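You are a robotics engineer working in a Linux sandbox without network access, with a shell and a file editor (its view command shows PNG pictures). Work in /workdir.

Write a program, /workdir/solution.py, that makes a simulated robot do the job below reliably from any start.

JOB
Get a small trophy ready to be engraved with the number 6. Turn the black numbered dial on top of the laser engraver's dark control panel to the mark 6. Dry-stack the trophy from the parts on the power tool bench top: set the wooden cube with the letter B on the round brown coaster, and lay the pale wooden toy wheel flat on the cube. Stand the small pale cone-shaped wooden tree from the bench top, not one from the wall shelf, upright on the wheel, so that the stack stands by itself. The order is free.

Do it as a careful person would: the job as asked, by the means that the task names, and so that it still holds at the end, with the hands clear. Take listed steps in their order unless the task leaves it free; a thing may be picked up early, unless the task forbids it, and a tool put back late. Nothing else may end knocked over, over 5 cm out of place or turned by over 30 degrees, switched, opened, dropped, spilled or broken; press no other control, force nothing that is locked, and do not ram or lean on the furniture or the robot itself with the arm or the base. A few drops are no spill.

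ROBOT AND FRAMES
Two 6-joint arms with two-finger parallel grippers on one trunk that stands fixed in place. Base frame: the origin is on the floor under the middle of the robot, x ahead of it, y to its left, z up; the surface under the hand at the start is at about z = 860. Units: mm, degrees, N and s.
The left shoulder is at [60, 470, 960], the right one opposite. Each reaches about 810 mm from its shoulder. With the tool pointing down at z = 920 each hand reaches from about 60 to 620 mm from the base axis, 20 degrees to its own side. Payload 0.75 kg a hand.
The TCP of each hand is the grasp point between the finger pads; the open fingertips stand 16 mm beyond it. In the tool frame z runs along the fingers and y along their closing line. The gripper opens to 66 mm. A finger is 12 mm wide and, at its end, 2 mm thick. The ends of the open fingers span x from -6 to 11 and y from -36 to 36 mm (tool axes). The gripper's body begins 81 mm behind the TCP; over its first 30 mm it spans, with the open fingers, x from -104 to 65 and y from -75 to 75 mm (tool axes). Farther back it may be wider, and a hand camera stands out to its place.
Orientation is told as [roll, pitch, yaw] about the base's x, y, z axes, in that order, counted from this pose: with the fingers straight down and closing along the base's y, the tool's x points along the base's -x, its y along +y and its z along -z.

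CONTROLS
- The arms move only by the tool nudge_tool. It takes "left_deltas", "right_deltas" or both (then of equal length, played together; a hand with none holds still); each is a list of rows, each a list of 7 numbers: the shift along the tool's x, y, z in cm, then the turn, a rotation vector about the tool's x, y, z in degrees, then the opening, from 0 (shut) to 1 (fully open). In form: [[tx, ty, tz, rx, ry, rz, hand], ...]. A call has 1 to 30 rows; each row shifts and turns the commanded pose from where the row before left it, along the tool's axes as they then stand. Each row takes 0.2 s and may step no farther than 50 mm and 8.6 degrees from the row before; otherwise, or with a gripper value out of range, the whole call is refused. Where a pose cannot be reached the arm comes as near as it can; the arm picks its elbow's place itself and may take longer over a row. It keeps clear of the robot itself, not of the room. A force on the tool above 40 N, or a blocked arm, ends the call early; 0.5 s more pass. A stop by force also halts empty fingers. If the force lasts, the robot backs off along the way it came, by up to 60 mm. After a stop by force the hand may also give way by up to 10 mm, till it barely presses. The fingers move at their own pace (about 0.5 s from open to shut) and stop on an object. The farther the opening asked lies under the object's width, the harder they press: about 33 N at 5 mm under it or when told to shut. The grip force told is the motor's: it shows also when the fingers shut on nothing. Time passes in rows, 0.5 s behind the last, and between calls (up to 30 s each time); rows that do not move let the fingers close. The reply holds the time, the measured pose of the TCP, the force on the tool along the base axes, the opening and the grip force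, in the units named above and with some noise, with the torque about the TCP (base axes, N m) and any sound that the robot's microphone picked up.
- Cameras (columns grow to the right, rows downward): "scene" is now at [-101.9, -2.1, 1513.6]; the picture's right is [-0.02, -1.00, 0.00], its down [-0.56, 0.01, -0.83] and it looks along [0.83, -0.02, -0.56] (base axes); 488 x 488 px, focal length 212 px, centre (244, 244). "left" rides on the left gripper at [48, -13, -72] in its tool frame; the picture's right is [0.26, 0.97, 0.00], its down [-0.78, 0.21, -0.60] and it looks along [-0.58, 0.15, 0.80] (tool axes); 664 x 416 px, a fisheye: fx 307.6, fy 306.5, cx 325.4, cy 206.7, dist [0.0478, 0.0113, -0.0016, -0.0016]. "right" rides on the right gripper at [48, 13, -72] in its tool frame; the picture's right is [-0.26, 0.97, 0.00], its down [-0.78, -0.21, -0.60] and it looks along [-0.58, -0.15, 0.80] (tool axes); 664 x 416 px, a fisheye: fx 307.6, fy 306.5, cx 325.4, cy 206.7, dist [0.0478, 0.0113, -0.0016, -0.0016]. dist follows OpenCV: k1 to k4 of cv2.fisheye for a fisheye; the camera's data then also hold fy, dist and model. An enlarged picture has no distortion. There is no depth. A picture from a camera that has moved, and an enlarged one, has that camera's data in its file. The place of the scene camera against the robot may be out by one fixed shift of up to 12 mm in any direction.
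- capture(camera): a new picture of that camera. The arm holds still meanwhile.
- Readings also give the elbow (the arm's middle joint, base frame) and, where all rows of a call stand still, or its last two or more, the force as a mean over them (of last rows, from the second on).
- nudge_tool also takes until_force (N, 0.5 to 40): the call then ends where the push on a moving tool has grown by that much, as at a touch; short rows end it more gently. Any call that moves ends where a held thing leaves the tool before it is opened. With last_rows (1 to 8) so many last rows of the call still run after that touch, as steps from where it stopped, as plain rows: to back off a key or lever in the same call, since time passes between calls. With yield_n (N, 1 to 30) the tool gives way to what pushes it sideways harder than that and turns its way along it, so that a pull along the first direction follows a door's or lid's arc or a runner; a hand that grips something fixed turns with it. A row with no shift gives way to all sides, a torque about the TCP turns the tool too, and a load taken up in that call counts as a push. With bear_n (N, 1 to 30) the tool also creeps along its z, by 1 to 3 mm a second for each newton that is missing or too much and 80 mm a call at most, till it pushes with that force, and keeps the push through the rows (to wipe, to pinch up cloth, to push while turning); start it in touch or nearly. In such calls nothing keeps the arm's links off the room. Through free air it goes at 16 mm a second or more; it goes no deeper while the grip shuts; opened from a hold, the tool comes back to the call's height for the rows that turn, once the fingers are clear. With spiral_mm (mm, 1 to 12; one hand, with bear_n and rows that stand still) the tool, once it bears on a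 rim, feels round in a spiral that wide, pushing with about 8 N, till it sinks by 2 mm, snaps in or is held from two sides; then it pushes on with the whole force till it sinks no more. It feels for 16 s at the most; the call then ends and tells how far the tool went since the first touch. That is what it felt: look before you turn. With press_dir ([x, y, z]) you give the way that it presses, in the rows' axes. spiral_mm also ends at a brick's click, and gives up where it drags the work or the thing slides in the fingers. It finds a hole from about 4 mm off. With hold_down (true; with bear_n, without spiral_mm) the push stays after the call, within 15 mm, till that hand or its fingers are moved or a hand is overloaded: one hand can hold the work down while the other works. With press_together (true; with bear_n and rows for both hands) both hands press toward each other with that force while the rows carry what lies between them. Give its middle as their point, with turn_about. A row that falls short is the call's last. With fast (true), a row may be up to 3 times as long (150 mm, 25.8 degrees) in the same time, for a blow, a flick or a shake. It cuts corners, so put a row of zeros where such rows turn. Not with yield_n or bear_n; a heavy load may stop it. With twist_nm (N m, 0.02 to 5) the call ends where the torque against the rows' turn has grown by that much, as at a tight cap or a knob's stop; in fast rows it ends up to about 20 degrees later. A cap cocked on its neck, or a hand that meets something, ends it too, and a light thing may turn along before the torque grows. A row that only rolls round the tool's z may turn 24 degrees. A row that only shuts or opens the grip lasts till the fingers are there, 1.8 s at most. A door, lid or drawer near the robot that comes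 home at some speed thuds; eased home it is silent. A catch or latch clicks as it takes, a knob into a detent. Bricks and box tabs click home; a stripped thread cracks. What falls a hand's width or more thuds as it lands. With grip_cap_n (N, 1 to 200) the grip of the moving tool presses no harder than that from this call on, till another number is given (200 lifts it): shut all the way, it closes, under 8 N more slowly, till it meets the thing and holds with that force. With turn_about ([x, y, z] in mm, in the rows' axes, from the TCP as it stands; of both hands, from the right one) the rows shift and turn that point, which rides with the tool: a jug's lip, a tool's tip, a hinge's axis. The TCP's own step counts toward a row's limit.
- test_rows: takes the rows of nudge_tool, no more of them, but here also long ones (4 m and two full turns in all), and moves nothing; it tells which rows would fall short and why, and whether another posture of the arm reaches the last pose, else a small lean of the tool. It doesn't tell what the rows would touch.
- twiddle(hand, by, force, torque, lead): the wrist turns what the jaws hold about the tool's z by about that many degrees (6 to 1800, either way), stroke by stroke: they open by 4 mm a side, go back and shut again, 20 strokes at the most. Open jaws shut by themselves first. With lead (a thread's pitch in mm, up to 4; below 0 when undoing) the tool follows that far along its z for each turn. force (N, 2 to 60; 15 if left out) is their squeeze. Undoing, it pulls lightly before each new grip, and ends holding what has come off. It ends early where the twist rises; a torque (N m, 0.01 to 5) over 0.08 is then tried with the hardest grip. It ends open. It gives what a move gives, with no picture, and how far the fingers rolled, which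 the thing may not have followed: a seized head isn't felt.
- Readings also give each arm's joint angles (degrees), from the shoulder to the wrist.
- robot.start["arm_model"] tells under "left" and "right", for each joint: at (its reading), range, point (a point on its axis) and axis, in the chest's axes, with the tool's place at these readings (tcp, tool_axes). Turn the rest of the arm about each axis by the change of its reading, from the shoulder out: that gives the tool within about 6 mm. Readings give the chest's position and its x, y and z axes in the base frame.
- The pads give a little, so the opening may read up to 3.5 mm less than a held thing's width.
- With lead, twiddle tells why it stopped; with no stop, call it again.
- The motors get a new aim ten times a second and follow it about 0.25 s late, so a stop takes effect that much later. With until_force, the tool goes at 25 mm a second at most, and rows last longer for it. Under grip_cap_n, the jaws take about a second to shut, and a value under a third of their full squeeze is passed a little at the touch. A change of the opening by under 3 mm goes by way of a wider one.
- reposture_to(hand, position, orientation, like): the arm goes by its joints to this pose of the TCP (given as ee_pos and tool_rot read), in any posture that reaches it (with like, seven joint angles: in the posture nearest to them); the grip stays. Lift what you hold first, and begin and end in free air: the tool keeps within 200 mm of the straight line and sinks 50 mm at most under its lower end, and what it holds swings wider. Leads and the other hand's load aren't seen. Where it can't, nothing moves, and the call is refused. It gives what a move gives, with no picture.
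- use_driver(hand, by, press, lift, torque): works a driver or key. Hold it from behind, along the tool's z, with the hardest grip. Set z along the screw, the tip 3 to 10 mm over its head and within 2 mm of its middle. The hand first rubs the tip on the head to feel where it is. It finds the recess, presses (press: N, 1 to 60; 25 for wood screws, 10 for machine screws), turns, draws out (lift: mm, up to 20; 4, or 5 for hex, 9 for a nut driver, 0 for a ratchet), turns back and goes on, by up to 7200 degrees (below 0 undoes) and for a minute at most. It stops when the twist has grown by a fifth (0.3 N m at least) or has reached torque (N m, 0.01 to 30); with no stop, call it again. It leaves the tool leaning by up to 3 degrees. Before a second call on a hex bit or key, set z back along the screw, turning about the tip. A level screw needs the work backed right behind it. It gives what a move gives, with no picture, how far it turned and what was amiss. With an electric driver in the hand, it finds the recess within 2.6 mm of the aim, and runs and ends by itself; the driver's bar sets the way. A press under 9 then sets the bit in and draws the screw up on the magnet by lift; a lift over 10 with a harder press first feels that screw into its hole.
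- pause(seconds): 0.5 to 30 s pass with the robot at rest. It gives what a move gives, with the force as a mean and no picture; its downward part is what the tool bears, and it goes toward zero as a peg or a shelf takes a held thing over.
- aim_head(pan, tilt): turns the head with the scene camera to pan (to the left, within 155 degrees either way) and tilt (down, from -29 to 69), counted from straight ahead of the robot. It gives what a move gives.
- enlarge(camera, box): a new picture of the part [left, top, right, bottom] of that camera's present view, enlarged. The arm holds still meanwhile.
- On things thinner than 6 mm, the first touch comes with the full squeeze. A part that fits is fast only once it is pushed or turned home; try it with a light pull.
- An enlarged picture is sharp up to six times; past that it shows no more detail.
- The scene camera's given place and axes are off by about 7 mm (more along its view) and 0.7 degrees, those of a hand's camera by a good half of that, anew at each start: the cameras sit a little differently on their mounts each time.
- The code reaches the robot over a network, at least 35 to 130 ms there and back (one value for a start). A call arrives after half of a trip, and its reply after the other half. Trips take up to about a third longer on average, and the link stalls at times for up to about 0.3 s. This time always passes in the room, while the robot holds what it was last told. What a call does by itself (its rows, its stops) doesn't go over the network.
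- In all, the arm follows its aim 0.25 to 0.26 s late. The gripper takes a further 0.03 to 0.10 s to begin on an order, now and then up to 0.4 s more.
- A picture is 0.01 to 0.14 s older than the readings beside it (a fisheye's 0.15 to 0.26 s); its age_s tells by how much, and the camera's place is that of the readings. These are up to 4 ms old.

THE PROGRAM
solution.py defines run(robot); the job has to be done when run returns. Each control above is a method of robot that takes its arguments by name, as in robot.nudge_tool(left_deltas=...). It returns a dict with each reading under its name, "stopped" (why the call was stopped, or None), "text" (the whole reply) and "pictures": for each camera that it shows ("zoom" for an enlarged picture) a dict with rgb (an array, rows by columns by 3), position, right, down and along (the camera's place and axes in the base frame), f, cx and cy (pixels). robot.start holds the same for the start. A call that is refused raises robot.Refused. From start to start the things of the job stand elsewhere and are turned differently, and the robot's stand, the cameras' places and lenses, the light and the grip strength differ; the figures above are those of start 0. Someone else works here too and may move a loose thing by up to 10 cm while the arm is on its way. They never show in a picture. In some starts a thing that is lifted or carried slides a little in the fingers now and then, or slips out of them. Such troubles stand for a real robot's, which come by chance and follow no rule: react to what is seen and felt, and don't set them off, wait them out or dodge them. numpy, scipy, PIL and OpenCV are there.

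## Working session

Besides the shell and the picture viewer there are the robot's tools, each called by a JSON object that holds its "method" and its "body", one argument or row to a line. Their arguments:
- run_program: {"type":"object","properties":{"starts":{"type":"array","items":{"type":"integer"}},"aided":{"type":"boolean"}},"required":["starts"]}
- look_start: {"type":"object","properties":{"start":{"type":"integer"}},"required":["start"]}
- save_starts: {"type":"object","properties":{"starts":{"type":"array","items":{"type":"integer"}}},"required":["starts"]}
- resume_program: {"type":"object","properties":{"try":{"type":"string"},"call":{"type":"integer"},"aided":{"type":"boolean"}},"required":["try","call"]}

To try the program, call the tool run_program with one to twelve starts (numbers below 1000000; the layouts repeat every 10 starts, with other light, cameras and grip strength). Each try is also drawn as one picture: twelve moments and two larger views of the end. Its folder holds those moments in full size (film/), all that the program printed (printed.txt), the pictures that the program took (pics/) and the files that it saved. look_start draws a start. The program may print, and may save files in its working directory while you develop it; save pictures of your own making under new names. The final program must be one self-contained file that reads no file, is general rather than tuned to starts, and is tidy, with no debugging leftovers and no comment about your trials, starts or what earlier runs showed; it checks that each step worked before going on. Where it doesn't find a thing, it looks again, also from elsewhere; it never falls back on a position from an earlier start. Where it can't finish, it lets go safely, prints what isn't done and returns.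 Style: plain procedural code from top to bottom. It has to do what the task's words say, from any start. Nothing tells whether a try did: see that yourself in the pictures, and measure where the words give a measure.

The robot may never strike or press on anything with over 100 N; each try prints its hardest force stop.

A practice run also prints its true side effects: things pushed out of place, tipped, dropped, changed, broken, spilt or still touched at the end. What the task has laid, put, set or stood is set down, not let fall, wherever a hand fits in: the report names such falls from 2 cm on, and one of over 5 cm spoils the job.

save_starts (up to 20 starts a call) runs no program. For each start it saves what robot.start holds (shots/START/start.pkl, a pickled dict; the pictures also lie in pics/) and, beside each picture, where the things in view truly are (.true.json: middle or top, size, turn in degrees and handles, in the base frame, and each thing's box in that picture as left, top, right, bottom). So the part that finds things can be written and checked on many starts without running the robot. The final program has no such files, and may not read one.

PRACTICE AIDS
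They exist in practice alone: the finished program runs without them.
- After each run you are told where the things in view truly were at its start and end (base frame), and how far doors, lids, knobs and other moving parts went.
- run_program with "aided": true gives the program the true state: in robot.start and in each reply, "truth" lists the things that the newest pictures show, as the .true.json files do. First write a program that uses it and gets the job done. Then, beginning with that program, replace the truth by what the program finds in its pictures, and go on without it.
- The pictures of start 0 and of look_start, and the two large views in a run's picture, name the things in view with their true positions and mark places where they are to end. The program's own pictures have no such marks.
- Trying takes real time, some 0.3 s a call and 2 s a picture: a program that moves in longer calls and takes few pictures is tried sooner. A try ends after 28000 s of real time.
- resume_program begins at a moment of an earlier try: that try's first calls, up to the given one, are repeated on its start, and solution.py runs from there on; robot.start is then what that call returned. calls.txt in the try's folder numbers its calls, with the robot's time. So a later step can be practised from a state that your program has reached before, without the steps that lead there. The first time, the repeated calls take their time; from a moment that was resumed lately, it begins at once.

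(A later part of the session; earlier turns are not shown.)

```bash
cd /workdir && cat dev/s2_arm.py dev/s3_survey.py
```

```text
# ---------------------------------------------------------------- the arms

def read_pose(reply, name):
    pose = frame(reply[name + "_ee_pos"])
    turn = Rotation.from_euler("xyz", reply[name + "_tool_rot"], degrees=True)
    pose[:3, :3] = turn.as_matrix() @ np.diag([-1.0, 1.0, -1.0])
    return pose


def leaning(position, azimuth, tilt):
    """Tool poses whose fingers close along a level line and lean by tilt toward the azimuth."""
    level = frame(position, np.multiply.outer(azimuth, (0, 0, 1)))
    return level @ frame(turn=np.multiply.outer(180 - np.asarray(tilt), (0, 1, 0)))


def lean_of(pose):
    azimuth = heading(pose[..., :3, 1]) - 90
    local = frame(turn=np.multiply.outer(-azimuth, (0, 0, 1))) @ pose
    return wrap(azimuth), np.degrees(np.arctan2(local[..., 0, 2], -local[..., 2, 2]))


def to_true(arm, pose):
    true = arm["twist"] @ pose
    true[..., :3, 3] = pose[..., :3, 3] + arm["shift"]
    return true


def to_read(arm, pose):
    read = arm["twist"].T @ pose
    read[..., :3, 3] = pose[..., :3, 3] - arm["shift"]
    return read


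def tool_pose(arm):
    return to_true(arm, arm["read"])


def joints(arm, read):
    """Swing, lift, elbow bend, forearm roll, wrist bend and tool roll for poses as they read."""
    x, y, z = np.moveaxis(read[..., :3, 3] - HAND * read[..., :3, 2] - arm["shoulder"], -1, 0)
    cos = (x * x + y * y + z * z - UPPER_ARM ** 2 - FOREARM ** 2) / (2 * UPPER_ARM * FOREARM)
    bend = np.arccos(np.clip(cos, -1, 1))
    lift = np.arctan2(np.hypot(x, y), z) - np.arctan2(FOREARM * np.sin(bend), UPPER_ARM + FOREARM * np.cos(bend))
    swing, lift, bend = np.degrees([np.arctan2(y, x), lift, bend])
    rest = np.swapaxes(leaning((0, 0, 0), swing, 180 - lift - bend), -1, -2) @ read
    wrist = np.degrees([np.arctan2(rest[..., 1, 2], rest[..., 0, 2]), np.arccos(np.clip(rest[..., 2, 2], -1, 1)),
                        np.arctan2(rest[..., 2, 1], -rest[..., 2, 0])])
    return np.stack([swing, lift, bend, *wrist], axis=-1)


def pose_from_joints(arm, angles):
    pose = frame(arm["shoulder"])
    for angle, axis, link in zip(angles, [2, 1, 1, 2, 1, 2], [0, 0, UPPER_ARM, FOREARM, 0, HAND]):
        pose = pose @ frame((0, 0, link), angle * np.eye(3)[axis])
    return pose


def joint_room(angles):
    """Degrees left before the nearest joint limit, the stretched elbow or the straight wrist."""
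    low, high = np.array([-170, -60, 12, -170, 8, -170]), np.array([170, 80, 150, 170, 124, 170])
    return np.minimum(angles - low, high - angles).min(-1)


def new_arm(start, name):
    read = read_pose(start, name)
    shoulder = np.add(start["arm_model"][name]["point"][1], start["chest position"])
    return {"name": name, "shoulder": shoulder, "home": read, "read": read, "aim": read, "opening": 1.0,
            "width": start[name + "_grip_width"], "trim": np.zeros(6), "rising": np.full(6, 0.5),
            "joints": start[name + "_joint angles"],
            "shift": np.zeros(3), "twist": np.eye(4), "part": None, "held": None, "failed": [],
            "camera": np.linalg.inv(read) @ as_view(start["pictures"][name])["pose"]}


def take_reading(arm, reply):
    arm["read"] = read_pose(reply, arm["name"])
    arm["width"] = reply[arm["name"] + "_grip_width"]
    arm["joints"] = reply[arm["name"] + "_joint angles"]


def lag_at(arm, angles):
    """How far friction and weight keep each joint from its aim, given the way it last went."""
    reach = np.dot([UPPER_ARM, FOREARM], np.sin(np.radians(np.cumsum(angles[1:3]))))
    falling, rising = JOINT_LAG + np.outer(SHOULDER_LAG_PER_MM * reach, np.eye(6)[1])
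    return falling + (rising - falling) * arm["rising"] + arm["trim"]


def resting_aim(arm):
    """The aim at which the arm stays where it is without pushing any way."""
    arm["rising"] = np.full(6, 0.5)
    angles = joints(arm, arm["read"])
    return pose_from_joints(arm, angles - lag_at(arm, angles))


def reset_aim(robot, arm):
    """Make the arm's aim known: order the pose at which it already stands."""
    arm["aim"] = aim = resting_aim(arm)
    turn = Rotation.from_matrix(aim[:3, :3] @ np.diag([-1.0, 1.0, -1.0])).as_euler("xyz", degrees=True)
    try:
        take_reading(arm, robot.reposture_to(hand=arm["name"], position=aim[:3, 3].tolist(),
                                             orientation=turn.tolist(), like=arm["joints"]))
    except robot.Refused:
        arm["aim"] = arm["read"]


def send_aims(robot, arm, aims, rest=1):
    """Lead the arm's aim through poses, then rest for some rows. Tells whether all of that ran."""
    rows = []
    for corner in aims:
        for aim in between(arm["aim"], corner, 48, 8.4):
            step = np.linalg.inv(arm["aim"]) @ aim
            rows.append([*step[:3, 3] / 10, *turn_of(step), arm["opening"]])
            arm["aim"] = aim
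    return send_rows(robot, arm, rows + [[0] * 6 + [arm["opening"]]] * rest)


def send_rows(robot, arm, rows):
    """Play rows, and tell whether all of them ran."""
    for first in range(0, len(rows), 30):
        reply = robot.nudge_tool(**{arm["name"] + "_deltas": np.array(rows[first:first + 30], float).tolist()})
        take_reading(arm, reply)
        if reply["stopped"]:
            print(f"The {arm['name']} arm was stopped: {reply['stopped']}")
            reset_aim(robot, arm)
            return False
    return True


def blend(start, end, shares):
    """The poses at these shares of the straight way from start to end."""
    change = [*(end - start)[:3, 3], *turn_of(end @ np.linalg.inv(start))]
    return offset(start, np.outer(shares, change), start[:3, 3])


def between(start, end, step=20.0, turn_step=4.0):
    """Evenly spaced poses along the straight way from start to end, the end included."""
    count = int(max(distance(start, end) / step, np.linalg.norm(turn_of(np.linalg.inv(start) @ end)) / turn_step)) + 1
    return blend(start, end, np.arange(1, count + 1) / count)


def follow(robot, arm, poses, touching=False, tries=3):
    """Go through true poses and ease into the last, aiming each joint ahead by its lag."""
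    path = np.vstack([joints(arm, arm["read"]), joints(arm, to_read(arm, poses))])
    aims, before = [], path[0]
    for angles in [*path[1:-1], *np.outer([0.45, 0.15, 0], path[-2] - path[-1]) + path[-1]]:
        moves = abs(angles - before) > 0.1
        arm["rising"] = np.where(moves, angles > before, arm["rising"])
        before = np.where(moves, angles, before)
        aims.append(pose_from_joints(arm, angles - lag_at(arm, angles)))
    done = send_aims(robot, arm, aims)
    reached = joints(arm, arm["read"])
    if done and not touching:
        arm["trim"] = np.clip(arm["trim"] + 0.7 * (reached - path[-1]), -1.2, 1.2)
    if not done and reached[2] < STRETCHED and tries > 1:
        nearest = np.linalg.norm(path[1:] - reached, axis=1).argmin()
        return follow(robot, arm, poses[nearest:], touching, tries - 1)
    return done


def settle(robot, arm, goal, within=2.0):
    """Go slowly to a true pose and correct until the readings agree."""
    for _ in range(5):
        if not follow(robot, arm, between(tool_pose(arm), goal, 6, 2)):
            return False
        if distance(tool_pose(arm), goal) < within:
            break
    return distance(tool_pose(arm), goal) < within + 3


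def set_opening(robot, arm, width, rows=4):
    """Relax the arm and move the fingers by degrees to a width; 0 shuts them with full force."""
    send_aims(robot, arm, [resting_aim(arm)], rest=0)
    openings = np.linspace(arm["width"], width, rows + 1)[1:].clip(0, OPEN_WIDTH) / OPEN_WIDTH
    arm["opening"] = openings[-1]
    return send_rows(robot, arm, [[0] * 6 + [opening] for opening in [*openings, openings[-1]]])


# ---------------------------------------------------------------- the hand cameras

def hand_view(robot, world, arm):
    """A picture from the hand with the fingers masked. It renews the hand's true pose if it shows enough bench."""
    view = dict(as_view(robot.capture(camera=arm["name"])["pictures"][arm["name"]]), pose=arm["camera"])
    hull = np.add(FINGER_HULL, (0, (arm["width"] - OPEN_WIDTH) / 2, 0))
    hull = np.vstack([hull * share + hull[:, None] * (1 - share) for share in (0.2, 0.5)]).reshape(-1, 3)
    view["hidden"] = grow(hull_mask(view, project(view, hull)) | hull_mask(view, project(view, hull * (1, -1, 1))), 4)
    view["load"] = grow(cover(view, {arm["part"]: arm["held"]} if arm["part"] else {}), 8)
    view["located"] = locate_hand(arm, view, world["ground"])
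    view["pose"] = tool_pose(arm) @ arm["camera"]
    return view


def calibrate_camera(arm, picture):
    """Find where the camera sits on the hand from where the open fingertips show."""
    view = dict(as_view(picture), pose=arm["camera"])
    pose, score = fit(view, "fingers", np.eye(4), [12, 12, 14, 0, 0, 0])
    pose, score = fit(view, "fingers", pose, [4, 4, 8, 0, 0, 0])
    if score > 0.4:
        arm["camera"] = np.linalg.inv(pose) @ arm["camera"]
    return score > 0.4


def grain(rgb, mask):
    """Fine detail of the brightness within the mask."""
    level, weight = colours(rgb, 1.1)[..., 0], mask.astype(np.float32)
    return (level - blur(level * weight, 6) / (blur(weight, 6) + 1e-4)) * weight


def match_patches(expected, known, seen, reach, half=20):
    """Middles of patches of the expected picture, and where they show in the seen one."""
    seen = cv2.copyMakeBorder(seen, reach, reach, reach, reach, cv2.BORDER_CONSTANT)
    pairs = []
    for v in range(half, expected.shape[0] - half, 14):
        for u in range(half, expected.shape[1] - half, 14):
            patch = np.s_[v - half:v + half + 1, u - half:u + half + 1]
            if known[patch].mean() < 0.9:
                continue
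            window = seen[v - half:v + half + 2 * reach + 1, u - half:u + half + 2 * reach + 1]
            scores = cv2.matchTemplate(window + np.float32(1e-4) * (np.indices(window.shape).sum(0) % 2 > 0),
                                       expected[patch], cv2.TM_CCOEFF_NORMED)
            _, best, _, (du, dv) = cv2.minMaxLoc(scores)
            if best > 0.55 and 0 < du < 2 * reach and 0 < dv < 2 * reach:
                pairs.append((u, v, u + du - reach, v + dv - reach))
    return np.array(pairs, float).reshape(-1, 4)


def agreed_change(slopes, misses, tolerance):
    """The pose change on which most matches agree, and which those are."""
    prior = np.diag(1 / np.array([15, 15, 15, 4, 4, 4.0]) ** 2)
    normal, pull = np.einsum("nij,nik->njk", slopes, slopes), np.einsum("nij,ni->nj", slopes, misses)
    picks = np.random.default_rng(0).integers(len(misses), size=(500, 4))
    changes = np.linalg.solve(normal[picks].sum(1) + prior, pull[picks].sum(1)[..., None])[..., 0]
    errors = np.linalg.norm(np.einsum("nij,kj->kni", slopes, changes) - misses, axis=-1)
    error = errors[np.minimum(errors, tolerance).sum(1).argmin()]
    for _ in range(6):
        weight = 1 / (1 + (2 * error / tolerance) ** 2) ** 2
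        change = np.linalg.solve(np.tensordot(weight, normal, 1) + prior, weight @ pull)
        error = np.linalg.norm(slopes @ change - misses, axis=-1)
    return change, error < tolerance


def locate_hand(arm, view, ground):
    """Renew the arm's error by matching its picture to the top view of the bench."""
    pixels = pixel_grid(view["rgb"].shape)
    clear = ~view["hidden"] & ~view["load"] & grow(blur(view["rgb"].max(-1), 2) > 12, -4)
    seen, pose = grain(view["rgb"], clear), tool_pose(arm)
    for reach, tolerance in [(55, 6), (16, 3), (6, 2)]:
        view["pose"] = pose @ arm["camera"]
        points = on_plane(view, pixels, BENCH_Z)
        spots = project(ground, points)
        known = (sample(ground["flat"].astype(np.float32), spots) > 0.99) & (rays(view, pixels)[..., 2] < -0.22)
        pairs = match_patches(grain(sample(ground["rgb"], spots), known), known & clear, seen, reach)
        if len(pairs) < 12:
            return False
        points = on_plane(view, pairs[:, :2], BENCH_Z)
        cameras = offset(pose, np.eye(6) / 10, pose[:3, 3]) @ arm["camera"]
        nudged = [project(dict(view, pose=camera), points) for camera in cameras]
        slopes = (np.stack(nudged, -1) - pairs[:, :2, None]) * 10
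        change, agree = agreed_change(slopes, pairs[:, 2:] - pairs[:, :2], tolerance)
        pose = offset(pose, change, pose[:3, 3])
    doubt = np.sqrt(np.diag(np.linalg.pinv(np.einsum("nij,nik->jk", slopes[agree], slopes[agree]))))
    return agree.sum() >= 20 and doubt.max() < 1 and correct_arm(arm, pose)


def locate_by_panel(arm, view, panel):
    """Renew the arm's error from where the control panel shows in its picture."""
    small = dict(view, rgb=cv2.resize(view["rgb"], None, fx=0.25, fy=0.25, interpolation=cv2.INTER_AREA),
                 hidden=view["hidden"][2::4, 2::4], focal=view["focal"] / 4, centre=(view["centre"] - 1.5) / 4)
    for height in (0, 10, -10):
        pose, _ = fit(small, "panel", lifted(panel, height), [28, 28, 8, 4, 4, 5])
        for spread in (4, 2):
            pose, score = fit(view, "panel", pose, [spread] * 6)
        if score > GOOD_FIT["knob"]:
            return correct_arm(arm, panel @ np.linalg.inv(pose) @ tool_pose(arm))
    print("The hand does not see the dial.")
    return False


def correct_arm(arm, pose):
    """Take a pose as the tool's true one, if it is plausibly near the reading."""
    shift, turn = (pose - arm["read"])[:3, 3], turn_of(pose @ np.linalg.inv(arm["read"]))
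    if np.linalg.norm(shift) > 55 or np.linalg.norm(turn) > 12:
        return False
    arm["shift"], arm["twist"] = shift, frame(turn=turn)
    return True


# ---------------------------------------------------------------- finding things

def close_look(robot, view, point, half=125.0):
    """A picture that reaches so many mm to each side of a point: the head's enlarged, a hand's as it is."""
    if view["dist"] is not None:
        return view
    middle = project(view, np.asarray(point, float))
    reach = min(half * view["focal"][0] / np.linalg.norm(point - view["pose"][:3, 3]), 200)
    middle = np.clip(middle, reach, np.array(view["rgb"].shape[1::-1]) - reach)
    box = [int(value) for value in [*middle - reach, *middle + reach]]
    close = as_view(robot.enlarge(camera="scene", box=box)["pictures"]["zoom"])
    close["pose"][2, 3] = view["pose"][2, 3]
    return close


def on_bench(name, pose):
    """A part in this attitude, resting on the bench with its middle over the origin."""
    x, y, _ = middle_of(name, pose)
    return shifted(pose, (-x, -y, BENCH_Z - place_points(pose, skin(name))[:, 2].min()))


def rest_poses(name, tilt):
    """A thing resting at a tilt, at each turn in which it looks different."""
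    if name == "panel":
        return frame((0, 0, PANEL_Z), np.outer(range(-15, 16, 5), (0, 0, 1)))
    turns = np.arange(0, 360 if tilt else 90 if name == "cube" else 1, 15)
    return turned(on_bench(name, frame(turn=(0, tilt, 0))), np.zeros(3), turns)


def fit_level(view, name, guess, reach, turn=12):
    """Fit a thing that may have slid and turned on what it rests on."""
    pose, score = fit(view, name, guess, [reach, reach, 0, 0, 0, turn * shows_turn(name, guess)])
    if name == "cube":
        return fit(view, name, cube_attitude(view, pose), [3, 3, 0, 0, 0, 4])
    return pose, score


def fit_by_size(view, name, guess):
    """Fit an upright, unturned thing whose distance is left to its apparent size."""
    ray = guess[:3, 3] - view["pose"][:3, 3]
    chance = np.random.default_rng(0).uniform(-1, 1, (3000, 3))
    seeds = np.outer(chance[:, 0] * 50, [*ray / ray[2], 0, 0, 0])
    seeds[:, :2] += chance[:, 1:] * 4
    return fit(view, name, guess, [150, 150, 150, 0, 0, 0], seeds)


def come_to_rest(view, name, pose, coaster):
    """Slide a part along its line of sight until its lowest points lie on the coaster, or else on the bench."""
    points = place_points(pose, skin(name))
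    foot = points[points[:, 2] < points[:, 2].min() + 0.5].mean(0)
    ray = foot - view["pose"][:3, 3]
    to_coaster, to_bench = np.outer(BENCH_Z + np.array([HEIGHT["coaster"], 0]) - foot[2], ray / ray[2])
    over_coaster = np.linalg.norm((foot + to_coaster - coaster[:3, 3])[:2]) < PROFILE["coaster"][-1][0]
    return shifted(pose, to_coaster if over_coaster else to_bench)


def fit_loose(view, name, guess, coaster):
    """Fit a part that lies on the bench or the coaster, or leans on something."""
    pose, _ = fit_level(view, name, guess, 4)
    pose, score = fit_level(view, name, come_to_rest(view, name, pose, coaster), 2, 4)
    aslant, aslant_score = fit(view, name, pose, [4, 4, 0, 14, 14, 8])
    if aslant_score > score + 0.06:
        return come_to_rest(view, name, aslant, coaster), aslant_score
    return pose, score


def has_its_colour(view, name, pose, taken):
    """Whether much of a part, where no other is, shows wood redder than the bench or the cube's blue paint."""
    area = cover(view, {name: pose})
    _, red, yellow = view["tint"][area & ~taken].T
    right = (red > 0.03) & (yellow > -0.15) | (red < -0.5) & (name == "cube")
    return right.sum() > 0.25 * area.sum() + 100


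def search(view, name, rests, known):
    """The five most likely places of a thing anywhere in a top view."""
    grid = np.pad(pixel_grid((26, 26)).reshape(-1, 2) * 5 - 62, ((0, 0), (0, 1)))
    found = []
    for x, y in product(*[np.arange(low + 80, high, 130) for low, high in zip(MAP_LOW, MAP_HIGH)]):
        options = []
        for pose in shifted(rests, (x, y, 0)):
            edges = edges_of(name, np.linalg.solve(pose, view["pose"][:, 3])[:3])[::3]
            scores = edge_scores(view, edge_fields(view)[0], edges, shifted(pose, grid))
            options.append((scores.max(), shifted(pose, grid[scores.argmax()])))
        found.append(max(options, key=lambda option: option[0]))
    found.sort(key=lambda option: -option[0])
    taken = cover(view, {other: known[other] for other in STACK[1:] if other in known})
    return list(islice((pose for _, pose in found if name == "panel" or has_its_colour(view, name, pose, taken)), 5))


def find(robot, view, top, name, known):
    """Search a camera's top view for a thing. Gives its pose and the close picture that confirms it."""
    for tilt in REST_TILTS.get(name, [0]):
        fits = [fit_level(top, name, guess, 7) for guess in search(top, name, rest_poses(name, tilt), known)]
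        for guess, _ in sorted(fits, key=lambda option: -option[1])[:2]:
            close = close_look(robot, view, middle_of(name, guess))
            if name == "coaster":
                pose, score = fit_by_size(close, name, guess)
            elif name == "panel":
                pose, score = fit_level(close, name, guess, 4, 4)
            else:
                pose, score = fit_loose(close, name, guess, known["coaster"])
            if score > GOOD_FIT[name]:
                return pose, close
    return None, None


def read_dial(view, panel):
    """The mark, with its fraction, at which the white pointer on the black knob stands."""
    angles = np.arange(-180, 180, 1.5)
    places = np.pad(pixel_grid((11, 11)).reshape(-1, 2) * 0.6 - 3, ((0, 0), (0, 1)))
    poses = panel @ frame(places[:, None], np.outer(-angles, (0, 0, 1))).reshape(-1, 4, 4)
    brightness = colours(view["rgb"])[..., 0]
    middle, left, right, behind = [
        sample(brightness, project(view, place_points(poses, line_edges(ends, spacing=1)[:, :3]))).mean(1)
        for ends in [[(1, y, 22.6), (12, y, 22.6)] for y in (0, 3.5, -3.5)] + [[(-4, 0, 22), (-10, 0, 22)]]]
    contrast = middle - np.maximum((left + right) / 2, behind)
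    return MIDDLE_MARK + angles[contrast.argmax() % len(angles)] / MARK_STEP if contrast.max() > 0.6 else None


def mark_bench(ground, poses):
    """Note in the top view where the bench is bare, and how far each spot is from its edge and from other gear."""
    things = grow(cover(ground, poses), 8)
    bright, red, yellow = np.moveaxis(ground["tint"], -1, 0)
    gear = (yellow < -0.17) | (bright < -0.8)
    wood = grow(~gear & ~things & (abs(red) < 0.12), -3)
    _, labels, stats, _ = cv2.connectedComponentsWithStats(wood.astype(np.uint8))
    bench = grow(hull_mask(ground, np.argwhere(labels == 1 + stats[1:, 4].argmax())[:, ::-1]), -12)
    gear = grow(grow(gear & bench & ~things, -7), 7)
    ground["flat"] = bench & ~things & ~grow(gear, 10)
    ground["gear"], ground["edge"] = depth_in(~gear), depth_in(bench)


def top_of(name, pose):
    """Where the next part's foot belongs."""
    return frame(pose[:3, 3] + (0, 0, HEIGHT[name]))


def check_stack(robot, world, head, coaster):
    """Note which parts stand squarely on the coaster. Gives the poses of all that were seen there."""
    stack = [shifted(pose, (coaster - world["stack"][0])[:3, 3]) for pose in world["stack"][:3]] or [coaster]
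    while stack:
        name, goal = STACK[len(stack)], top_of(STACK[len(stack) - 1], stack[-1])
        pose, score = fit_level(close_look(robot, head, middle_of(name, goal)), name, goal, 22, 45)
        if score > GOOD_FIT[name]:
            square = is_upright(pose) and np.linalg.norm(middle_of(name, pose) - middle_of(name, goal)) < OFF_CENTRE
            world["stack"] = stack + [pose] * int(square)
            return dict(zip(STACK, stack + [pose]))
        stack.pop()
    world["stack"] = [coaster]
    return {"coaster": coaster}


def survey(robot, world, pan):
    """Map the bench, find the panel and the parts, and read the dial. Tells what it didn't find."""
    robot.aim_head(pan=pan, tilt=42)
    head = as_view(robot.capture(camera="scene")["pictures"]["scene"])
    tiles = [close_look(robot, head, (500, y, BENCH_Z), 275) for y in (-300, 0, 300)]
    coaster, close = find(robot, head, top_view(tiles, BENCH_Z), "coaster", {})
    if coaster is None:
        return ["coaster"]
    # The bare coaster's known size tells the camera's true height over the bench.
    for view in [head, close, *tiles]:
        view["pose"][2, 3] += world.setdefault("head error", BENCH_Z - coaster[2, 3])
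    coaster, _ = fit_level(close, "coaster", frame((*coaster[:2, 3], BENCH_Z)), 6)
    panel, close = find(robot, head, top_view(tiles, PANEL_Z), "panel", {})
    world["mark"] = None if panel is None else read_dial(close, panel)
    if world["mark"] is None:
        return ["dial"]
    world["poses"] = poses = dict(check_stack(robot, world, head, coaster), panel=panel, knob=panel)
    world["ground"] = ground = top_view(tiles, BENCH_Z)
    for name in [name for name in ("tree", "cube", "wheel") if name not in poses]:
        pose, _ = find(robot, head, ground, name, poses)
        if pose is not None:
            poses[name] = pose
    mark_bench(ground, poses)
    return [name for name in STACK if name not in poses]
```

```bash
cd /workdir && cat dev/s4_plan.py
```

```text
# ---------------------------------------------------------------- planning

def arm_balls(arm, poses, angles):
    """Middles and radii of spheres that enclose the arm and what it holds, for each true pose."""
    half_width = (OPEN_WIDTH if arm["part"] is None else arm["width"]) / 2
    finger = FINGER_BALLS + (0, half_width, 0, 0)
    balls = [finger, finger * (1, -1, 1, 1), HAND_BALLS]
    if arm["part"]:
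        balls.append(np.pad(place_points(arm["held"], skin(arm["part"])[::6]), ((0, 0), (0, 1))))
    balls = np.vstack(balls)
    swing, lift = np.radians(angles[:, 0]), np.radians(angles[:, 1])
    upper = UPPER_ARM * np.column_stack([np.sin(lift) * np.cos(swing), np.sin(lift) * np.sin(swing), np.cos(lift)])
    elbow, wrist = (arm["shoulder"] + arm["shift"] + upper)[:, None], place_points(poses, [(0, 0, -HAND)])
    forearm = wrist + (elbow - wrist) * np.linspace(0, 1, 9)[:, None]
    middles = np.concatenate([place_points(poses, balls[:, :3]), forearm, elbow - upper[:, None] * 0.2], axis=1)
    return middles, np.concatenate([balls[:, 3], [41, 46, 46, 46, 40, 40, 40, 42, 54, 50]])


def map_value(ground, key, points):
    """What a map of the bench holds under points."""
    pixels = project(ground, points * (1, 1, 0) + (0, 0, BENCH_Z)).clip(0, np.array(ground[key].shape[::-1]) - 1)
    return ground[key][pixels[..., 1].astype(int), pixels[..., 0].astype(int)]


def clearance(world, middles, radii, ignore):
    """For each set of spheres, the gap to the nearest thing; negative if one is inside it.

    The fingertips and the load may come as near to the bench as they like.
    """
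    height = middles[..., 2] - BENCH_Z
    gap = np.hypot(map_value(world["ground"], "gear", middles), (height - CLUTTER_HEIGHT).clip(0)) - 1
    for name, pose in world["poses"].items():
        local = (middles - pose[:3, 3]) @ pose[:3, :3]
        for x, y, bottom, top, length, width, rounding in SOLIDS[name] if name != ignore else []:
            out = abs(local - (x, y, (bottom + top) / 2)) - (length, width, (top - bottom) / 2)
            aside = np.linalg.norm(out[..., :2].clip(0), axis=-1) + out[..., :2].max(-1).clip(None, 0) - rounding
            inside = np.maximum(aside, out[..., 2]).clip(None, 0)
            gap = np.minimum(gap, np.hypot(aside.clip(0), out[..., 2].clip(0)) + inside)
    over_bench = np.where(height < radii, 1, np.where(radii < 12, 1000, 2)) * (height - radii)
    return np.minimum(gap - radii, over_bench).min(1)


def risk(world, arm, poses, ignore=None, wanted_gap=25.0):
    """How awkward true tool poses are: 0 with room to spare, BLOCKED and more if out of reach or in something."""
    angles = joints(arm, to_read(arm, poses))
    room, gap = joint_room(angles), np.full(len(poses), -20.0)
    near = room > -3
    gap[near] = clearance(world, *arm_balls(arm, poses[near], angles[near]), ignore)
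    awkward = (1 - room / 20).clip(0) ** 2 + (angles[:, 3] / 150) ** 2 + (angles[:, 5] / 120) ** 2
    awkward += ((STRETCHED - angles[:, 2]) / 15).clip(0) ** 2 + 3 * (1 - gap / wanted_gap).clip(0) ** 2
    depth = -gap.clip(None, 0) - room.clip(None, 0)
    return np.where(depth > 0, BLOCKED * (1 + depth / 20), awkward)


def stand_risk(world, arm, name, poses, wanted=True):
    """The risk of gripping or releasing a thing in tool poses and of backing out of them; more where that failed."""
    tilt, slope = lean_of(poses)[1], abs(poses[..., 2, 1])
    risks = np.where(wanted & (tilt > -65) & (tilt < 82) & (slope < 0.4), 0.0, BLOCKED)
    for back, up in [(0, 0), (LOOK_FROM, 0), (20, 0), (40, 0), (0, HOVER)]:
        able = risks < BLOCKED
        if able.any():
            steps = lifted(backed(poses[able], back), up)
            risks[able] = np.maximum(risks[able], risk(world, dict(arm, part=None), steps, name))
    for failed in arm["failed"]:
        unlike = (distance(poses, failed) / 35) ** 2 + 2.5 * ((poses - failed)[..., :3, :3] ** 2).sum((-1, -2))
        risks += 4 * np.exp(-unlike)
    return risks + ((tilt - GRIP_TILT[name]) / 42) ** 2 + (slope / 0.3) ** 2


def grips(name):
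    """Tool poses in a thing's frame, by kind and side, and a cost for the kinds that stop short of its middle."""
    least, most = GRIP_TILTS[name]
    tilts = [tilt for tilt in range(-176, 181, 4) if least <= abs(tilt) <= most]
    tilt, short = np.transpose(list(product(tilts, (0, 5, 10) if name == "cube" else (0,))))
    kinds = leaning((0, 0, GRIP_HEIGHT[name]), 0, tilt) @ frame(np.outer(GRIP_DEPTH[name] + short, (0, 0, -1)))
    sides = np.arange(0, 360, 90 if name == "cube" else 7.5)
    return turned(kinds[:, None] @ frame((-3, 0, 0)), np.zeros(3), sides), (short[:, None] / 10) ** 2


def grip_table(world, arms, name, poses, wanted=(True, True)):
    """The risks of tool poses for each arm, as far as they are wanted."""
    return np.stack([stand_risk(world, arm, name, poses, mask) for arm, mask in zip(arms, wanted)])


def spare_poses(world, name, pose):
    """Poses on the bare bench in which a part could be put down for a while, as it is or more upright."""
    ground, random = world["ground"], np.random.default_rng(0)
    pixels = np.argwhere(depth_in(ground["flat"]) > 32 + HEIGHT[name] / 3)[:, ::-1]
    spots = on_plane(ground, random.choice(pixels, 600), BENCH_Z) * (1, 1, 0)
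    righted = frame(turn=(0, 0 if pose[2, 2] > -0.7 else 90, 0))
    rests = np.stack([on_bench(name, righted), on_bench(name, pose)] * 300)
    return shifted(turned(rests, np.zeros(3), random.uniform(0, 360, 600)), spots)


def plan_move(world, arms, name, goal):
    """Arm, grip and goal for a part: the stack if one grip gets it there well, else a spot on the way."""
    start = world["poses"][name]
    options, costs = grips(name)
    picks = grip_table(world, arms, name, start @ options) + costs
    ends = turned(goal @ options[:, :1], goal[:3, 3], np.arange(0, 360, 7.5))
    places = grip_table(world, arms, name, ends).min(-1, keepdims=True)
    totals = picks + places
    if totals.min() > AWKWARD:
        spots = spare_poses(world, name, start)
        for spot in spots[distance(spots, start).argsort()]:
            outset = picks + 1 + distance(spot, start) / 100 + places.min()
            there = outset + grip_table(world, arms, name, spot @ options, outset < min(totals.min(), BLOCKED))
            if there.min() < totals.min():
                onward = grip_table(world, arms, name, spot @ options, places < BLOCKED) + costs + places
                there += min(onward.min(), AWKWARD * (4 - spot[2, 2])) - places.min()
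            if there.min() < totals.min():
                totals, goal = there, spot
    index, kind, side = np.unravel_index(totals.argmin(), totals.shape)
    return (arms[index], start @ options[kind, side], goal) if totals.min() < BLOCKED else (None, None, None)


def plan_stroke(world, arms, angle):
    """Arm, grip and angle of the best stroke that turns the knob by the angle, or by whole marks of it."""
    knob = world["poses"]["knob"]
    picks = knob @ grips("knob")[0].reshape(-1, 4, 4)
    best = (BLOCKED, None, None, None)
    for limit, arm in product((3, 2, 1), arms):
        stroke = angle if abs(angle) < (limit + 0.5) * MARK_STEP else np.sign(angle) * limit * MARK_STEP
        risks = np.zeros(len(picks))
        for part_way in np.linspace(0, stroke, 7):
            poses = turned(picks, knob[:3, 3], part_way)
            risks = np.maximum(risks, stand_risk(world, arm, "knob", poses, risks < BLOCKED))
        total = risks.min() + 0.5 * abs(angle - stroke) / MARK_STEP
        best = min(best, (total, arm, picks[risks.argmin()], stroke), key=lambda move: move[0])
    return best[1:]


def lookout(world, arm, pose):
    """A roomy tool pose behind and above the given one, from which the hand camera sees the bench."""
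    azimuth, tilt = lean_of(pose)
    choices = np.array(list(product([-50, 0, 50, 100, 150], [-50, 0, 50], [90, 130, 170])), float)
    places = pose[:3, 3] + choices * (-1, 1, 1) @ frame(turn=(0, 0, azimuth))[:3, :3].T
    poses = np.concatenate([leaning(places, azimuth, lean) for lean in np.clip([tilt - 20, tilt], 0, [30, 45])])
    return poses[np.argmin(risk(world, arm, poses, wanted_gap=60) + distance(poses, backed(pose, 110)) / 100)]


def rate_way(world, arm, corners):
    """The cost of a way through corners, its poses and their risks. A load is best carried low over the bench."""
    way = np.vstack([between(one, other, 14 if arm["part"] else 20) for one, other in zip(corners, corners[1:])])
    risks = risk(world, arm, way, arm["part"], 25 if arm["part"] else 50)
    costs = risks + 0.3
    if arm["part"]:
        height = place_points(way @ arm["held"], skin(arm["part"])[::6])[..., 2].min(1) - BENCH_Z
        costs += np.maximum((height - HOVER) / 50, (HOVER - height) / 8)
        costs += (1 - map_value(world["ground"], "edge", way[:, :3, 3]) / 50).clip(0)
    return costs.sum(), way, risks


def plan_way(world, arm, end):
    """Poses along a clear way from where the tool is to the end, or None."""
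    start = tool_pose(arm)
    late_rise = blend(start, end, np.array([0, 1, 1]) * (1 - 90 / max(np.linalg.norm((end - start)[:2, 3]), 90)))
    late_rise[1:, 2, 3] = start[2, 3], end[2, 3]
    by_joints = np.linspace(*joints(arm, to_read(arm, np.stack([start, end]))), 5)[1:4]
    seeds = [late_rise, *[lifted(blend(start, end, (0, 0.5, 1)), height) for height in (0, 70)],
             lifted(to_true(arm, np.stack([pose_from_joints(arm, angles) for angles in by_joints])), 30)]
    random = np.random.default_rng(0)
    least = np.inf
    for attempt in range(260):
        corners = seeds[attempt % 4] if attempt < 4 or attempt % 3 == 0 else best
        noise = random.normal(size=(3, 6)) * (1, 1, 1, 0.15, 0.15, 0.15) * random.choice([8, 25, 70])
        corners = offset(corners, noise * (random.random((3, 1)) < 0.6) * (attempt >= 4), corners[:, :3, 3])
        cost, way, risks = rate_way(world, arm, [start, *corners, end])
        if cost < least:
            least, best, best_way, worst = cost, corners, way, risks.max()
    return best_way if worst < max(BLOCKED, 1.05 * risk(world, arm, start[None], arm["part"])[0]) else None
```

```bash
cd /workdir && cat dev/s5_job.py dev/logger.py dev/harness.py dev/dbg.py
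```

```text
# ---------------------------------------------------------------- the steps of the job

def travel(robot, world, arm, end):
    way = plan_way(world, arm, end)
    if way is None:
        print(f"The {arm['name']} arm has no clear way.")
    return way is not None and follow(robot, arm, way)


def see_again(view, world, arm, name, reach):
    """Renew where a part is against the hand, and tell whether it is still there.

    If the picture did not show where the hand is, the part is taken to show that.
    """
    known = world["poses"][name]
    reach = reach if view["located"] else reach + 12
    pose, score = fit(view, name, known, [reach, reach, reach / 2, 0, 0, 8 * shows_turn(name, known)])
    if score < GOOD_FIT[name]:
        aslant, aslant_score = fit(view, name, pose, [4, 4, 4, 8, 8, 8])
        pose, score = (aslant, aslant_score) if aslant_score > GOOD_FIT[name] else (pose, score)
    if score < GOOD_FIT[name] * 0.8:
        print(f"The {name} is not where it was seen.")
        return False
    hand_error = (middle_of(name, known) - middle_of(name, pose)) * (not view["located"])
    arm["shift"] = arm["shift"] + hand_error
    world["poses"][name] = shifted(pose, hand_error)
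    return True


def take_hold(robot, world, arm, name, pick):
    """Close in on a thing, looking at it on the way, and grip it."""
    poses = world["poses"]
    grip = np.linalg.inv(poses[name]) @ pick
    if name != "knob" and travel(robot, world, arm, lookout(world, arm, pick)):
        hand_view(robot, world, arm)
    if not travel(robot, world, arm, backed(pick, LOOK_FROM)):
        return False
    for reach, short in [(18, 24), (5, 0)]:
        view = hand_view(robot, world, arm)
        if name == "knob" and not locate_by_panel(arm, view, poses[name]):
            return False
        if name != "knob" and not see_again(view, world, arm, name, reach):
            return False
        pick = poses[name] @ grip
        if risk(world, arm, pick[None], name)[0] > 1.25 * BLOCKED:
            print(f"The {name} is out of reach with this grip.")
            return False
        if not settle(robot, arm, backed(pick, short), 2 + short / 12):
            return False
    set_opening(robot, arm, 0, 8)
    if not GRIP_WIDTH[name][0] < arm["width"] < GRIP_WIDTH[name][1]:
        print(f"The fingers missed the {name}.")
        return False
    return True


def turn_dial(robot, world, arms):
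    """One stroke of the knob toward the wanted mark. Gives the arm that was used."""
    arm, pick, stroke = plan_stroke(world, arms, (world["mark"] - WANTED_MARK) * MARK_STEP)
    if arm is None:
        print("No grip turns the dial.")
    elif not take_hold(robot, world, arm, "knob", pick):
        arm["failed"].append(pick)
    else:
        angles = np.linspace(0, stroke, int(abs(stroke) / 3) + 2)[1:]
        if not follow(robot, arm, turned(tool_pose(arm), world["poses"]["knob"][:3, 3], angles), touching=True):
            arm["failed"].append(pick)
    return arm


def is_holding(arm):
    return arm["part"] is not None and GRIP_WIDTH[arm["part"]][0] < arm["width"] < GRIP_WIDTH[arm["part"]][1]


def see_load(view, arm):
    """Renew how the part sits in the fingers, since it may have slid or turned between the pads."""
    name, tool = arm["part"], tool_pose(arm)
    slides = np.random.default_rng(0).uniform(-1, 1, (2500, 6)) * (18, 0, 24, 0, 30, 0)
    seeds = (slides.reshape(-1, 3) @ tool[:3, :3].T).reshape(-1, 6)
    slid, _ = fit(view, name, tool @ arm["held"], [24, 24, 24, 30, 30, 30], seeds)
    fits = [fit(view, name, guess, [4] * 6) for guess in (tool @ arm["held"], slid)]
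    pose, score = fits[fits[1][1] > fits[0][1] + 0.03]
    if score > GOOD_FIT[name] * 0.8:
        arm["held"] = np.linalg.inv(tool) @ pose


def see_support(view, world, arm, name):
    """Look past the held part at what it is to stand on. Tells whether that is there, or None if too little shows."""
    load = grow(cover(view, {arm["part"]: tool_pose(arm) @ arm["held"]}), 4)
    past = {key: value for key, value in dict(view, hidden=view["hidden"] | load).items() if key != "fields"}
    return see_again(past, world, arm, name, 7) if len(open_edges(past, name, world["poses"][name])) > 50 else None


def lower(robot, arm, place, most):
    """Go down in steps from just over a tool pose to at most so far below it. Tells whether something bears the load."""
    depths = [-7, *range(5, most + 1, 4)]
    for above, depth in zip(depths, depths[1:]):
        if not follow(robot, arm, between(lifted(place, -above), lifted(place, -depth), 2), touching=True):
            return False
        if tool_pose(arm)[2, 3] > place[2, 3] - depth + 3.5:
            return True
    print(f"Nothing bears the {arm['part']}.")
    return False


def let_go(robot, arm):
    arm["part"] = None
    set_opening(robot, arm, OPEN_WIDTH)


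def set_down(robot, world, arm, goal, support=None):
    """Carry the held part over the goal, look again, lower it until it is borne and let go."""
    name, place = arm["part"], goal @ np.linalg.inv(arm["held"])
    stop, sure = lifted(place, HOVER), False
    # A hand that points nearly level does not see the bench, and sees the support only from some way back.
    before = shifted(stop, place[:3, 2] * (-55, -55, 0))
    if support and lean_of(place)[1] > 45 and risk(world, arm, before[None], name)[0] < BLOCKED:
        stop = before
    for _ in range(4):
        if not travel(robot, world, arm, stop):
            break
        view = hand_view(robot, world, arm)
        see_load(view, arm)
        seen = see_support(view, world, arm, support) if support else True
        sure = (sure or view["located"]) if seen is None else seen
        if not sure or not is_holding(arm):
            break
        if support:
            goal = shifted(goal, (top_of(support, world["poses"][support]) - goal)[:3, 3])
        place = goal @ np.linalg.inv(arm["held"])
        stop = lifted(place, HOVER)
        if distance(tool_pose(arm), stop) > 9:
            continue
        if settle(robot, arm, lifted(place, 7)) and lower(robot, arm, place, 13):
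            let_go(robot, arm)
            world["poses"][name] = goal
            return
        break
    if is_holding(arm):
        arm["failed"].append(place)


def best_goal(world, arm, goals):
    """Of several poses for the held part, the one that is near and suits the arm best."""
    places = goals @ np.linalg.inv(arm["held"])
    return goals[np.argmin(stand_risk(world, arm, arm["part"], places) + distance(places, tool_pose(arm)) / 100)]


def stack_part(robot, world, arms):
    """Take the next part to the stack, or nearer to it. Gives the arm that was used."""
    support, name = STACK[len(world["stack"]) - 1:][:2]
    top = top_of(support, world["poses"][support])
    arm, pick, goal = plan_move(world, arms, name, top)
    if arm is None:
        print(f"No grip takes the {name} to the stack.")
        return None
    if not take_hold(robot, world, arm, name, pick):
        arm["failed"].append(pick)
        return arm
    start = world["poses"].pop(name)
    arm["part"], arm["held"] = name, np.linalg.inv(tool_pose(arm)) @ start
    follow(robot, arm, between(tool_pose(arm), lifted(tool_pose(arm), HOVER), 5))
    if is_holding(arm):
        see_load(hand_view(robot, world, arm), arm)
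    if is_holding(arm) and goal is top:
        set_down(robot, world, arm, best_goal(world, arm, turned(top, top[:3, 3], np.arange(0, 360, 5))), support)
    elif is_holding(arm):
        set_down(robot, world, arm, goal)
    for _ in range(3):
        if is_holding(arm):
            set_down(robot, world, arm, best_goal(world, arm, spare_poses(world, name, start)))
    return arm


def withdraw(robot, world, arm):
    """Free the hand, draw it clear and take it home. It goes straight up from a part that it has lost."""
    if is_holding(arm):
        lower(robot, arm, lifted(tool_pose(arm), -7), int(tool_pose(arm)[2, 3] - BENCH_Z))
    lost = arm["part"] is not None
    if lost or arm["opening"] < 1:
        let_go(robot, arm)
    start = tool_pose(arm)
    way = between(start, lifted(start, 100) if lost else backed(start, LOOK_FROM), 8)
    way = way[np.cumprod(joint_room(joints(arm, to_read(arm, way))) > 0) > 0]
    if len(way) and start[2, 3] < PANEL_Z + 70:
        follow(robot, arm, way)
    for _ in range(3):
        if travel(robot, world, arm, to_true(arm, arm["home"])):
            break


def find_by_hand(robot, world, arm, names):
    """Search for parts with a hand's camera, from high on that hand's side of the coaster."""
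    poses = world["poses"]
    over = leaning(poses["coaster"][:3, 3] + (0, 0, 270), -70 * np.sign(arm["shoulder"][1]), 0)
    way = blend(to_true(arm, arm["home"]), over, np.linspace(0.2, 0.8, 7))
    if travel(robot, world, arm, way[np.argmin(risk(world, arm, way, wanted_gap=60) - np.arange(7))]):
        view = hand_view(robot, world, arm)
        for name in names:
            pose, _ = find(robot, view, top_view([view], BENCH_Z), name, poses)
            if pose is not None:
                poses[name] = pose
    travel(robot, world, arm, to_true(arm, arm["home"]))
    return [name for name in names if name not in poses]


def take_stock(robot, world, arms):
    """Survey the bench, looking again and from elsewhere for what is missing. Tells whether all was found."""
    for pan in (0, 25, -25):
        missing = survey(robot, world, pan)
        for arm in arms:
            if missing and missing[0] in STACK[1:]:
                missing = find_by_hand(robot, world, arm, missing)
        if not missing:
            return True
        print("Not found: " + ", ".join(missing) + ".")
    return False


def dial_is_set(world):
    return world["mark"] is not None and abs(world["mark"] - WANTED_MARK) < 0.25


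def run(robot):
    arms = [new_arm(robot.start, name) for name in ("left", "right")]
    world = {"mark": None, "stack": []}
    try:
        for arm in arms:
            calibrate_camera(arm, robot.start["pictures"][arm["name"]])
            reset_aim(robot, arm)
        for rounds_left in range(ROUNDS, -1, -1):
            if not take_stock(robot, world, arms) or not rounds_left:
                break
            arm = None if dial_is_set(world) else turn_dial(robot, world, arms)
            if arm is None and len(world["stack"]) < len(STACK):
                arm = stack_part(robot, world, arms)
            if arm is None:
                break
            withdraw(robot, world, arm)
    except robot.Refused as refusal:
        print(f"The robot refused a call: {refusal}")
        for arm in arms:
            if distance(arm["read"], arm["home"]) > 30:
                reset_aim(robot, arm)
                withdraw(robot, world, arm)
    left = [f"stack the {name}" for name in STACK[max(len(world["stack"]), 1):]]
    left += [] if dial_is_set(world) else [f"turn the dial to {WANTED_MARK}"]
    print("Not done: " + ", ".join(left) + "." if left else "The dial is set and the trophy stands.")


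# ======== development logging (not part of the final program)
import pickle as _pickle, time as _time
_LOG = []; _R = {}
class _Spy:
    def __init__(s, robot): s.r = robot; s.start = robot.start; s.Refused = robot.Refused; s.last = robot.start; s.n = 0
    def __getattr__(s, name):
        def call(**kw):
            r = getattr(s.r, name)(**kw); s.n += 1
            if 'clock' in r: s.last = r
            if 'truth' in r: _R['truth'] = r['truth']
            return r
        return call
def _p(*a): _LOG.append(' '.join(str(x) for x in ('[%d %.0fs]' % (_R['r'].n, _R['r'].last['clock']),) + a))
def _wrap(name, after):
    f = globals()[name]
    def g(*a, **k):
        out = f(*a, **k); after(out, *a, **k); return out
    globals()[name] = g
_VIEWS = []
def _fit(out, view, name, guess, spread, seeds=None):
    if 'tint' in view or name == 'fingers' or view['rgb'].shape[0] < 200: return
    d = np.linalg.inv(guess) @ out[0]
    _p('  fit', 'hand' if view['dist'] is not None else 'head', name, '%.2f' % out[1], (out[0] - guess)[:3, 3], turn_of(d), 'at', out[0][:3, 3])
    _VIEWS.append((_R['r'].n, name, out[0], out[1], {k: (cv2.imencode('.png', v.astype(np.uint8))[1] if k in ('rgb', 'hidden') else v) for k, v in view.items() if k in ('rgb', 'pose', 'dist', 'focal', 'centre', 'hidden')}, guess, spread))
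def _tr():
    return [(t['name'][-5:], t['centre'], t.get('tilt')) if 'now' not in t else ('dial', t['now']) for t in _R.get('truth', []) if t['name'] in ('letter block', 'toy wheel', 'turned tree', 'laser engraver numeral dial', 'coaster')]
_wrap('fit', _fit)
_wrap('hand_view', lambda v, r, w, a: _p('look', 'L' * int(v['located']), 'w', a['width'], *_tr()))
_wrap('follow', lambda ok, r, a, poses, touching=False, n=0: _p('  go', a['name'][0], len(poses), ok, 'T' * touching, poses[-1][:3, 3], np.array(lean_of(poses[-1])).round(0), 'miss', (tool_pose(a) - poses[-1])[:3, 3], 'F%.0f' % np.linalg.norm(r.last[a['name'] + '_wrist_force']), joints(a, a['read'])[1:3].round(0)))
_wrap('correct_arm', lambda ok, a, p: _p('  arm', ok, a['shift'], turn_of(a['twist'])))
_wrap('plan_move', lambda o, w, a, n, g: _p('PLAN', n, o[0] and o[0]['name'], 'direct' if o[2] is g else o[2] is not None and (o[2][:3, 3], o[2][:3, 2]), 'from', w['poses'][n][:3, 3], w['poses'][n][:3, 2]))
_wrap('set_opening', lambda ok, r, a, w, n=4: _p('grip', w, ok, a['width'], tool_pose(a)[:3, 3], 'F', r.last[a['name'] + '_wrist_force']))
_wrap('survey', lambda m, r, w, pan: _p('SURVEY', m, w['mark'], len(w['stack']), *_tr()))
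_print = print
def print(*a): _print(*a); _p('>>>', *a)
_run = run
def run(robot):
    np.set_printoptions(precision=1, suppress=True, linewidth=170); _R['r'] = _Spy(robot); t = _time.time()
    try: _run(_R['r'])
    finally:
        _print('calls', _R['r'].n, 'real', round(_time.time() - t)); open('log.txt', 'w').write('\n'.join(_LOG) + '\n'); _pickle.dump(_VIEWS, open('views.pkl', 'wb'))


# ======== practice only: drop parts on the way to the stack
WANTED_MARK = 3
_H = {'left': dict(DROPS), 'on': False}
_set_down, _travel = set_down, travel
def set_down(robot, world, arm, goal, support=None):
    _H['on'] = support is not None and _H['left'][arm['part']] > 0
    _set_down(robot, world, arm, goal, support); _H['on'] = False
def travel(robot, world, arm, end):
    if not _H['on']: return _travel(robot, world, arm, end)
    rng = _H.setdefault('rng', np.random.default_rng(int(np.sum(robot.start['pictures']['scene']['rgb'])) + SEED))
    way = plan_way(world, arm, end)
    if way is None: return False
    _H['on'] = False; _H['left'][arm['part']] -= 1
    far = rng.uniform(*FAR); k = max(1, int(np.argmax(np.linalg.norm((way - end)[:, :2, 3], axis=1) < far + 1)))
    follow(robot, arm, way[:k + 1])
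    for _ in range(12 * (rng.random() < TUMBLE)):
        p = lifted(tool_pose(arm), 8) @ frame(turn=(rng.uniform(-25, 25), rng.choice([-1, 1]) * rng.uniform(35, 55), 0))
        w = between(tool_pose(arm), p)
        if risk(world, arm, w, arm['part']).max() < BLOCKED: follow(robot, arm, w); break
    _p('DROP', arm['part'], round(far), (tool_pose(arm) @ arm['held'])[:3, 3], (tool_pose(arm) @ arm['held'])[:3, 2])
    set_opening(robot, arm, 66, 1); arm['width'] = 66
    return False
import pickle
np.set_printoptions(precision=2,suppress=True,linewidth=170)
def load(run): return pickle.load(open(f'/workdir/runs/{run}/log.pkl','rb'))
TRUE={'cube':'letter block','wheel':'toy wheel','tree':'turned tree','coaster':'coaster','panel':'laser engraver numeral dial'}
def true_pose(truth,name):
    t=[t for t in truth if t['name']==TRUE[name]]
    if not t: return None
    t=t[0]
    if name=='panel': return frame(t['pivot'])
    return frame([*t['centre'][:2],t['foot_top_z'][0]],[0,0,t['yaw']])
def draw(view,items,scale=2,crop=None,text=''):
    im=cv2.resize(view['rgb'],None,fx=scale,fy=scale,interpolation=cv2.INTER_CUBIC); allp=[]
    if 'hidden' in view:
        h=cv2.resize(view['hidden'].astype(np.uint8),None,fx=scale,fy=scale)>0; im[h]=(im[h]*.6+[0,0,90]).astype(np.uint8)
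    for name,pose in items:
        e=open_edges(view,name,pose); px=(project(view,place_points(pose,e[:,:3]))+.5)*scale-.5; allp.append(px)
        for u in px: cv2.circle(im,(int(round(u[0]*4)),int(round(u[1]*4))),4,(0,255,0) if name!='coaster' else (0,255,255),-1,shift=2)
    if crop:
        a=np.vstack(allp); c=(a.min(0)+a.max(0))/2; im=cv2.getRectSubPix(im,(crop,crop),(float(round(c[0]))+.5,float(round(c[1]))+.5))
    cv2.putText(im,text,(3,14),0,.5,(255,0,0),1)
    return im
def sheet(ims,cols,out='/workdir/pics/a.png'):
    h=max(i.shape[0] for i in ims); w=max(i.shape[1] for i in ims); M=np.zeros((h*((len(ims)+cols-1)//cols),w*min(cols,len(ims)),3),np.uint8)
    for k,i in enumerate(ims): M[k//cols*h:k//cols*h+i.shape[0],k%cols*w:k%cols*w+i.shape[1]]=i
    cv2.imwrite(out,M[...,::-1])
def views(run):
    out=[]
    for n,name,pose,score,v,guess,spread in pickle.load(open(f'/workdir/runs/{run}/views.pkl','rb')):
        v=dict(v); v['rgb']=cv2.imdecode(v['rgb'],1)
        if 'hidden' in v: v['hidden']=cv2.imdecode(v['hidden'],0)>0
        out.append((n,name,pose,score,v,guess,spread))
    return out
```

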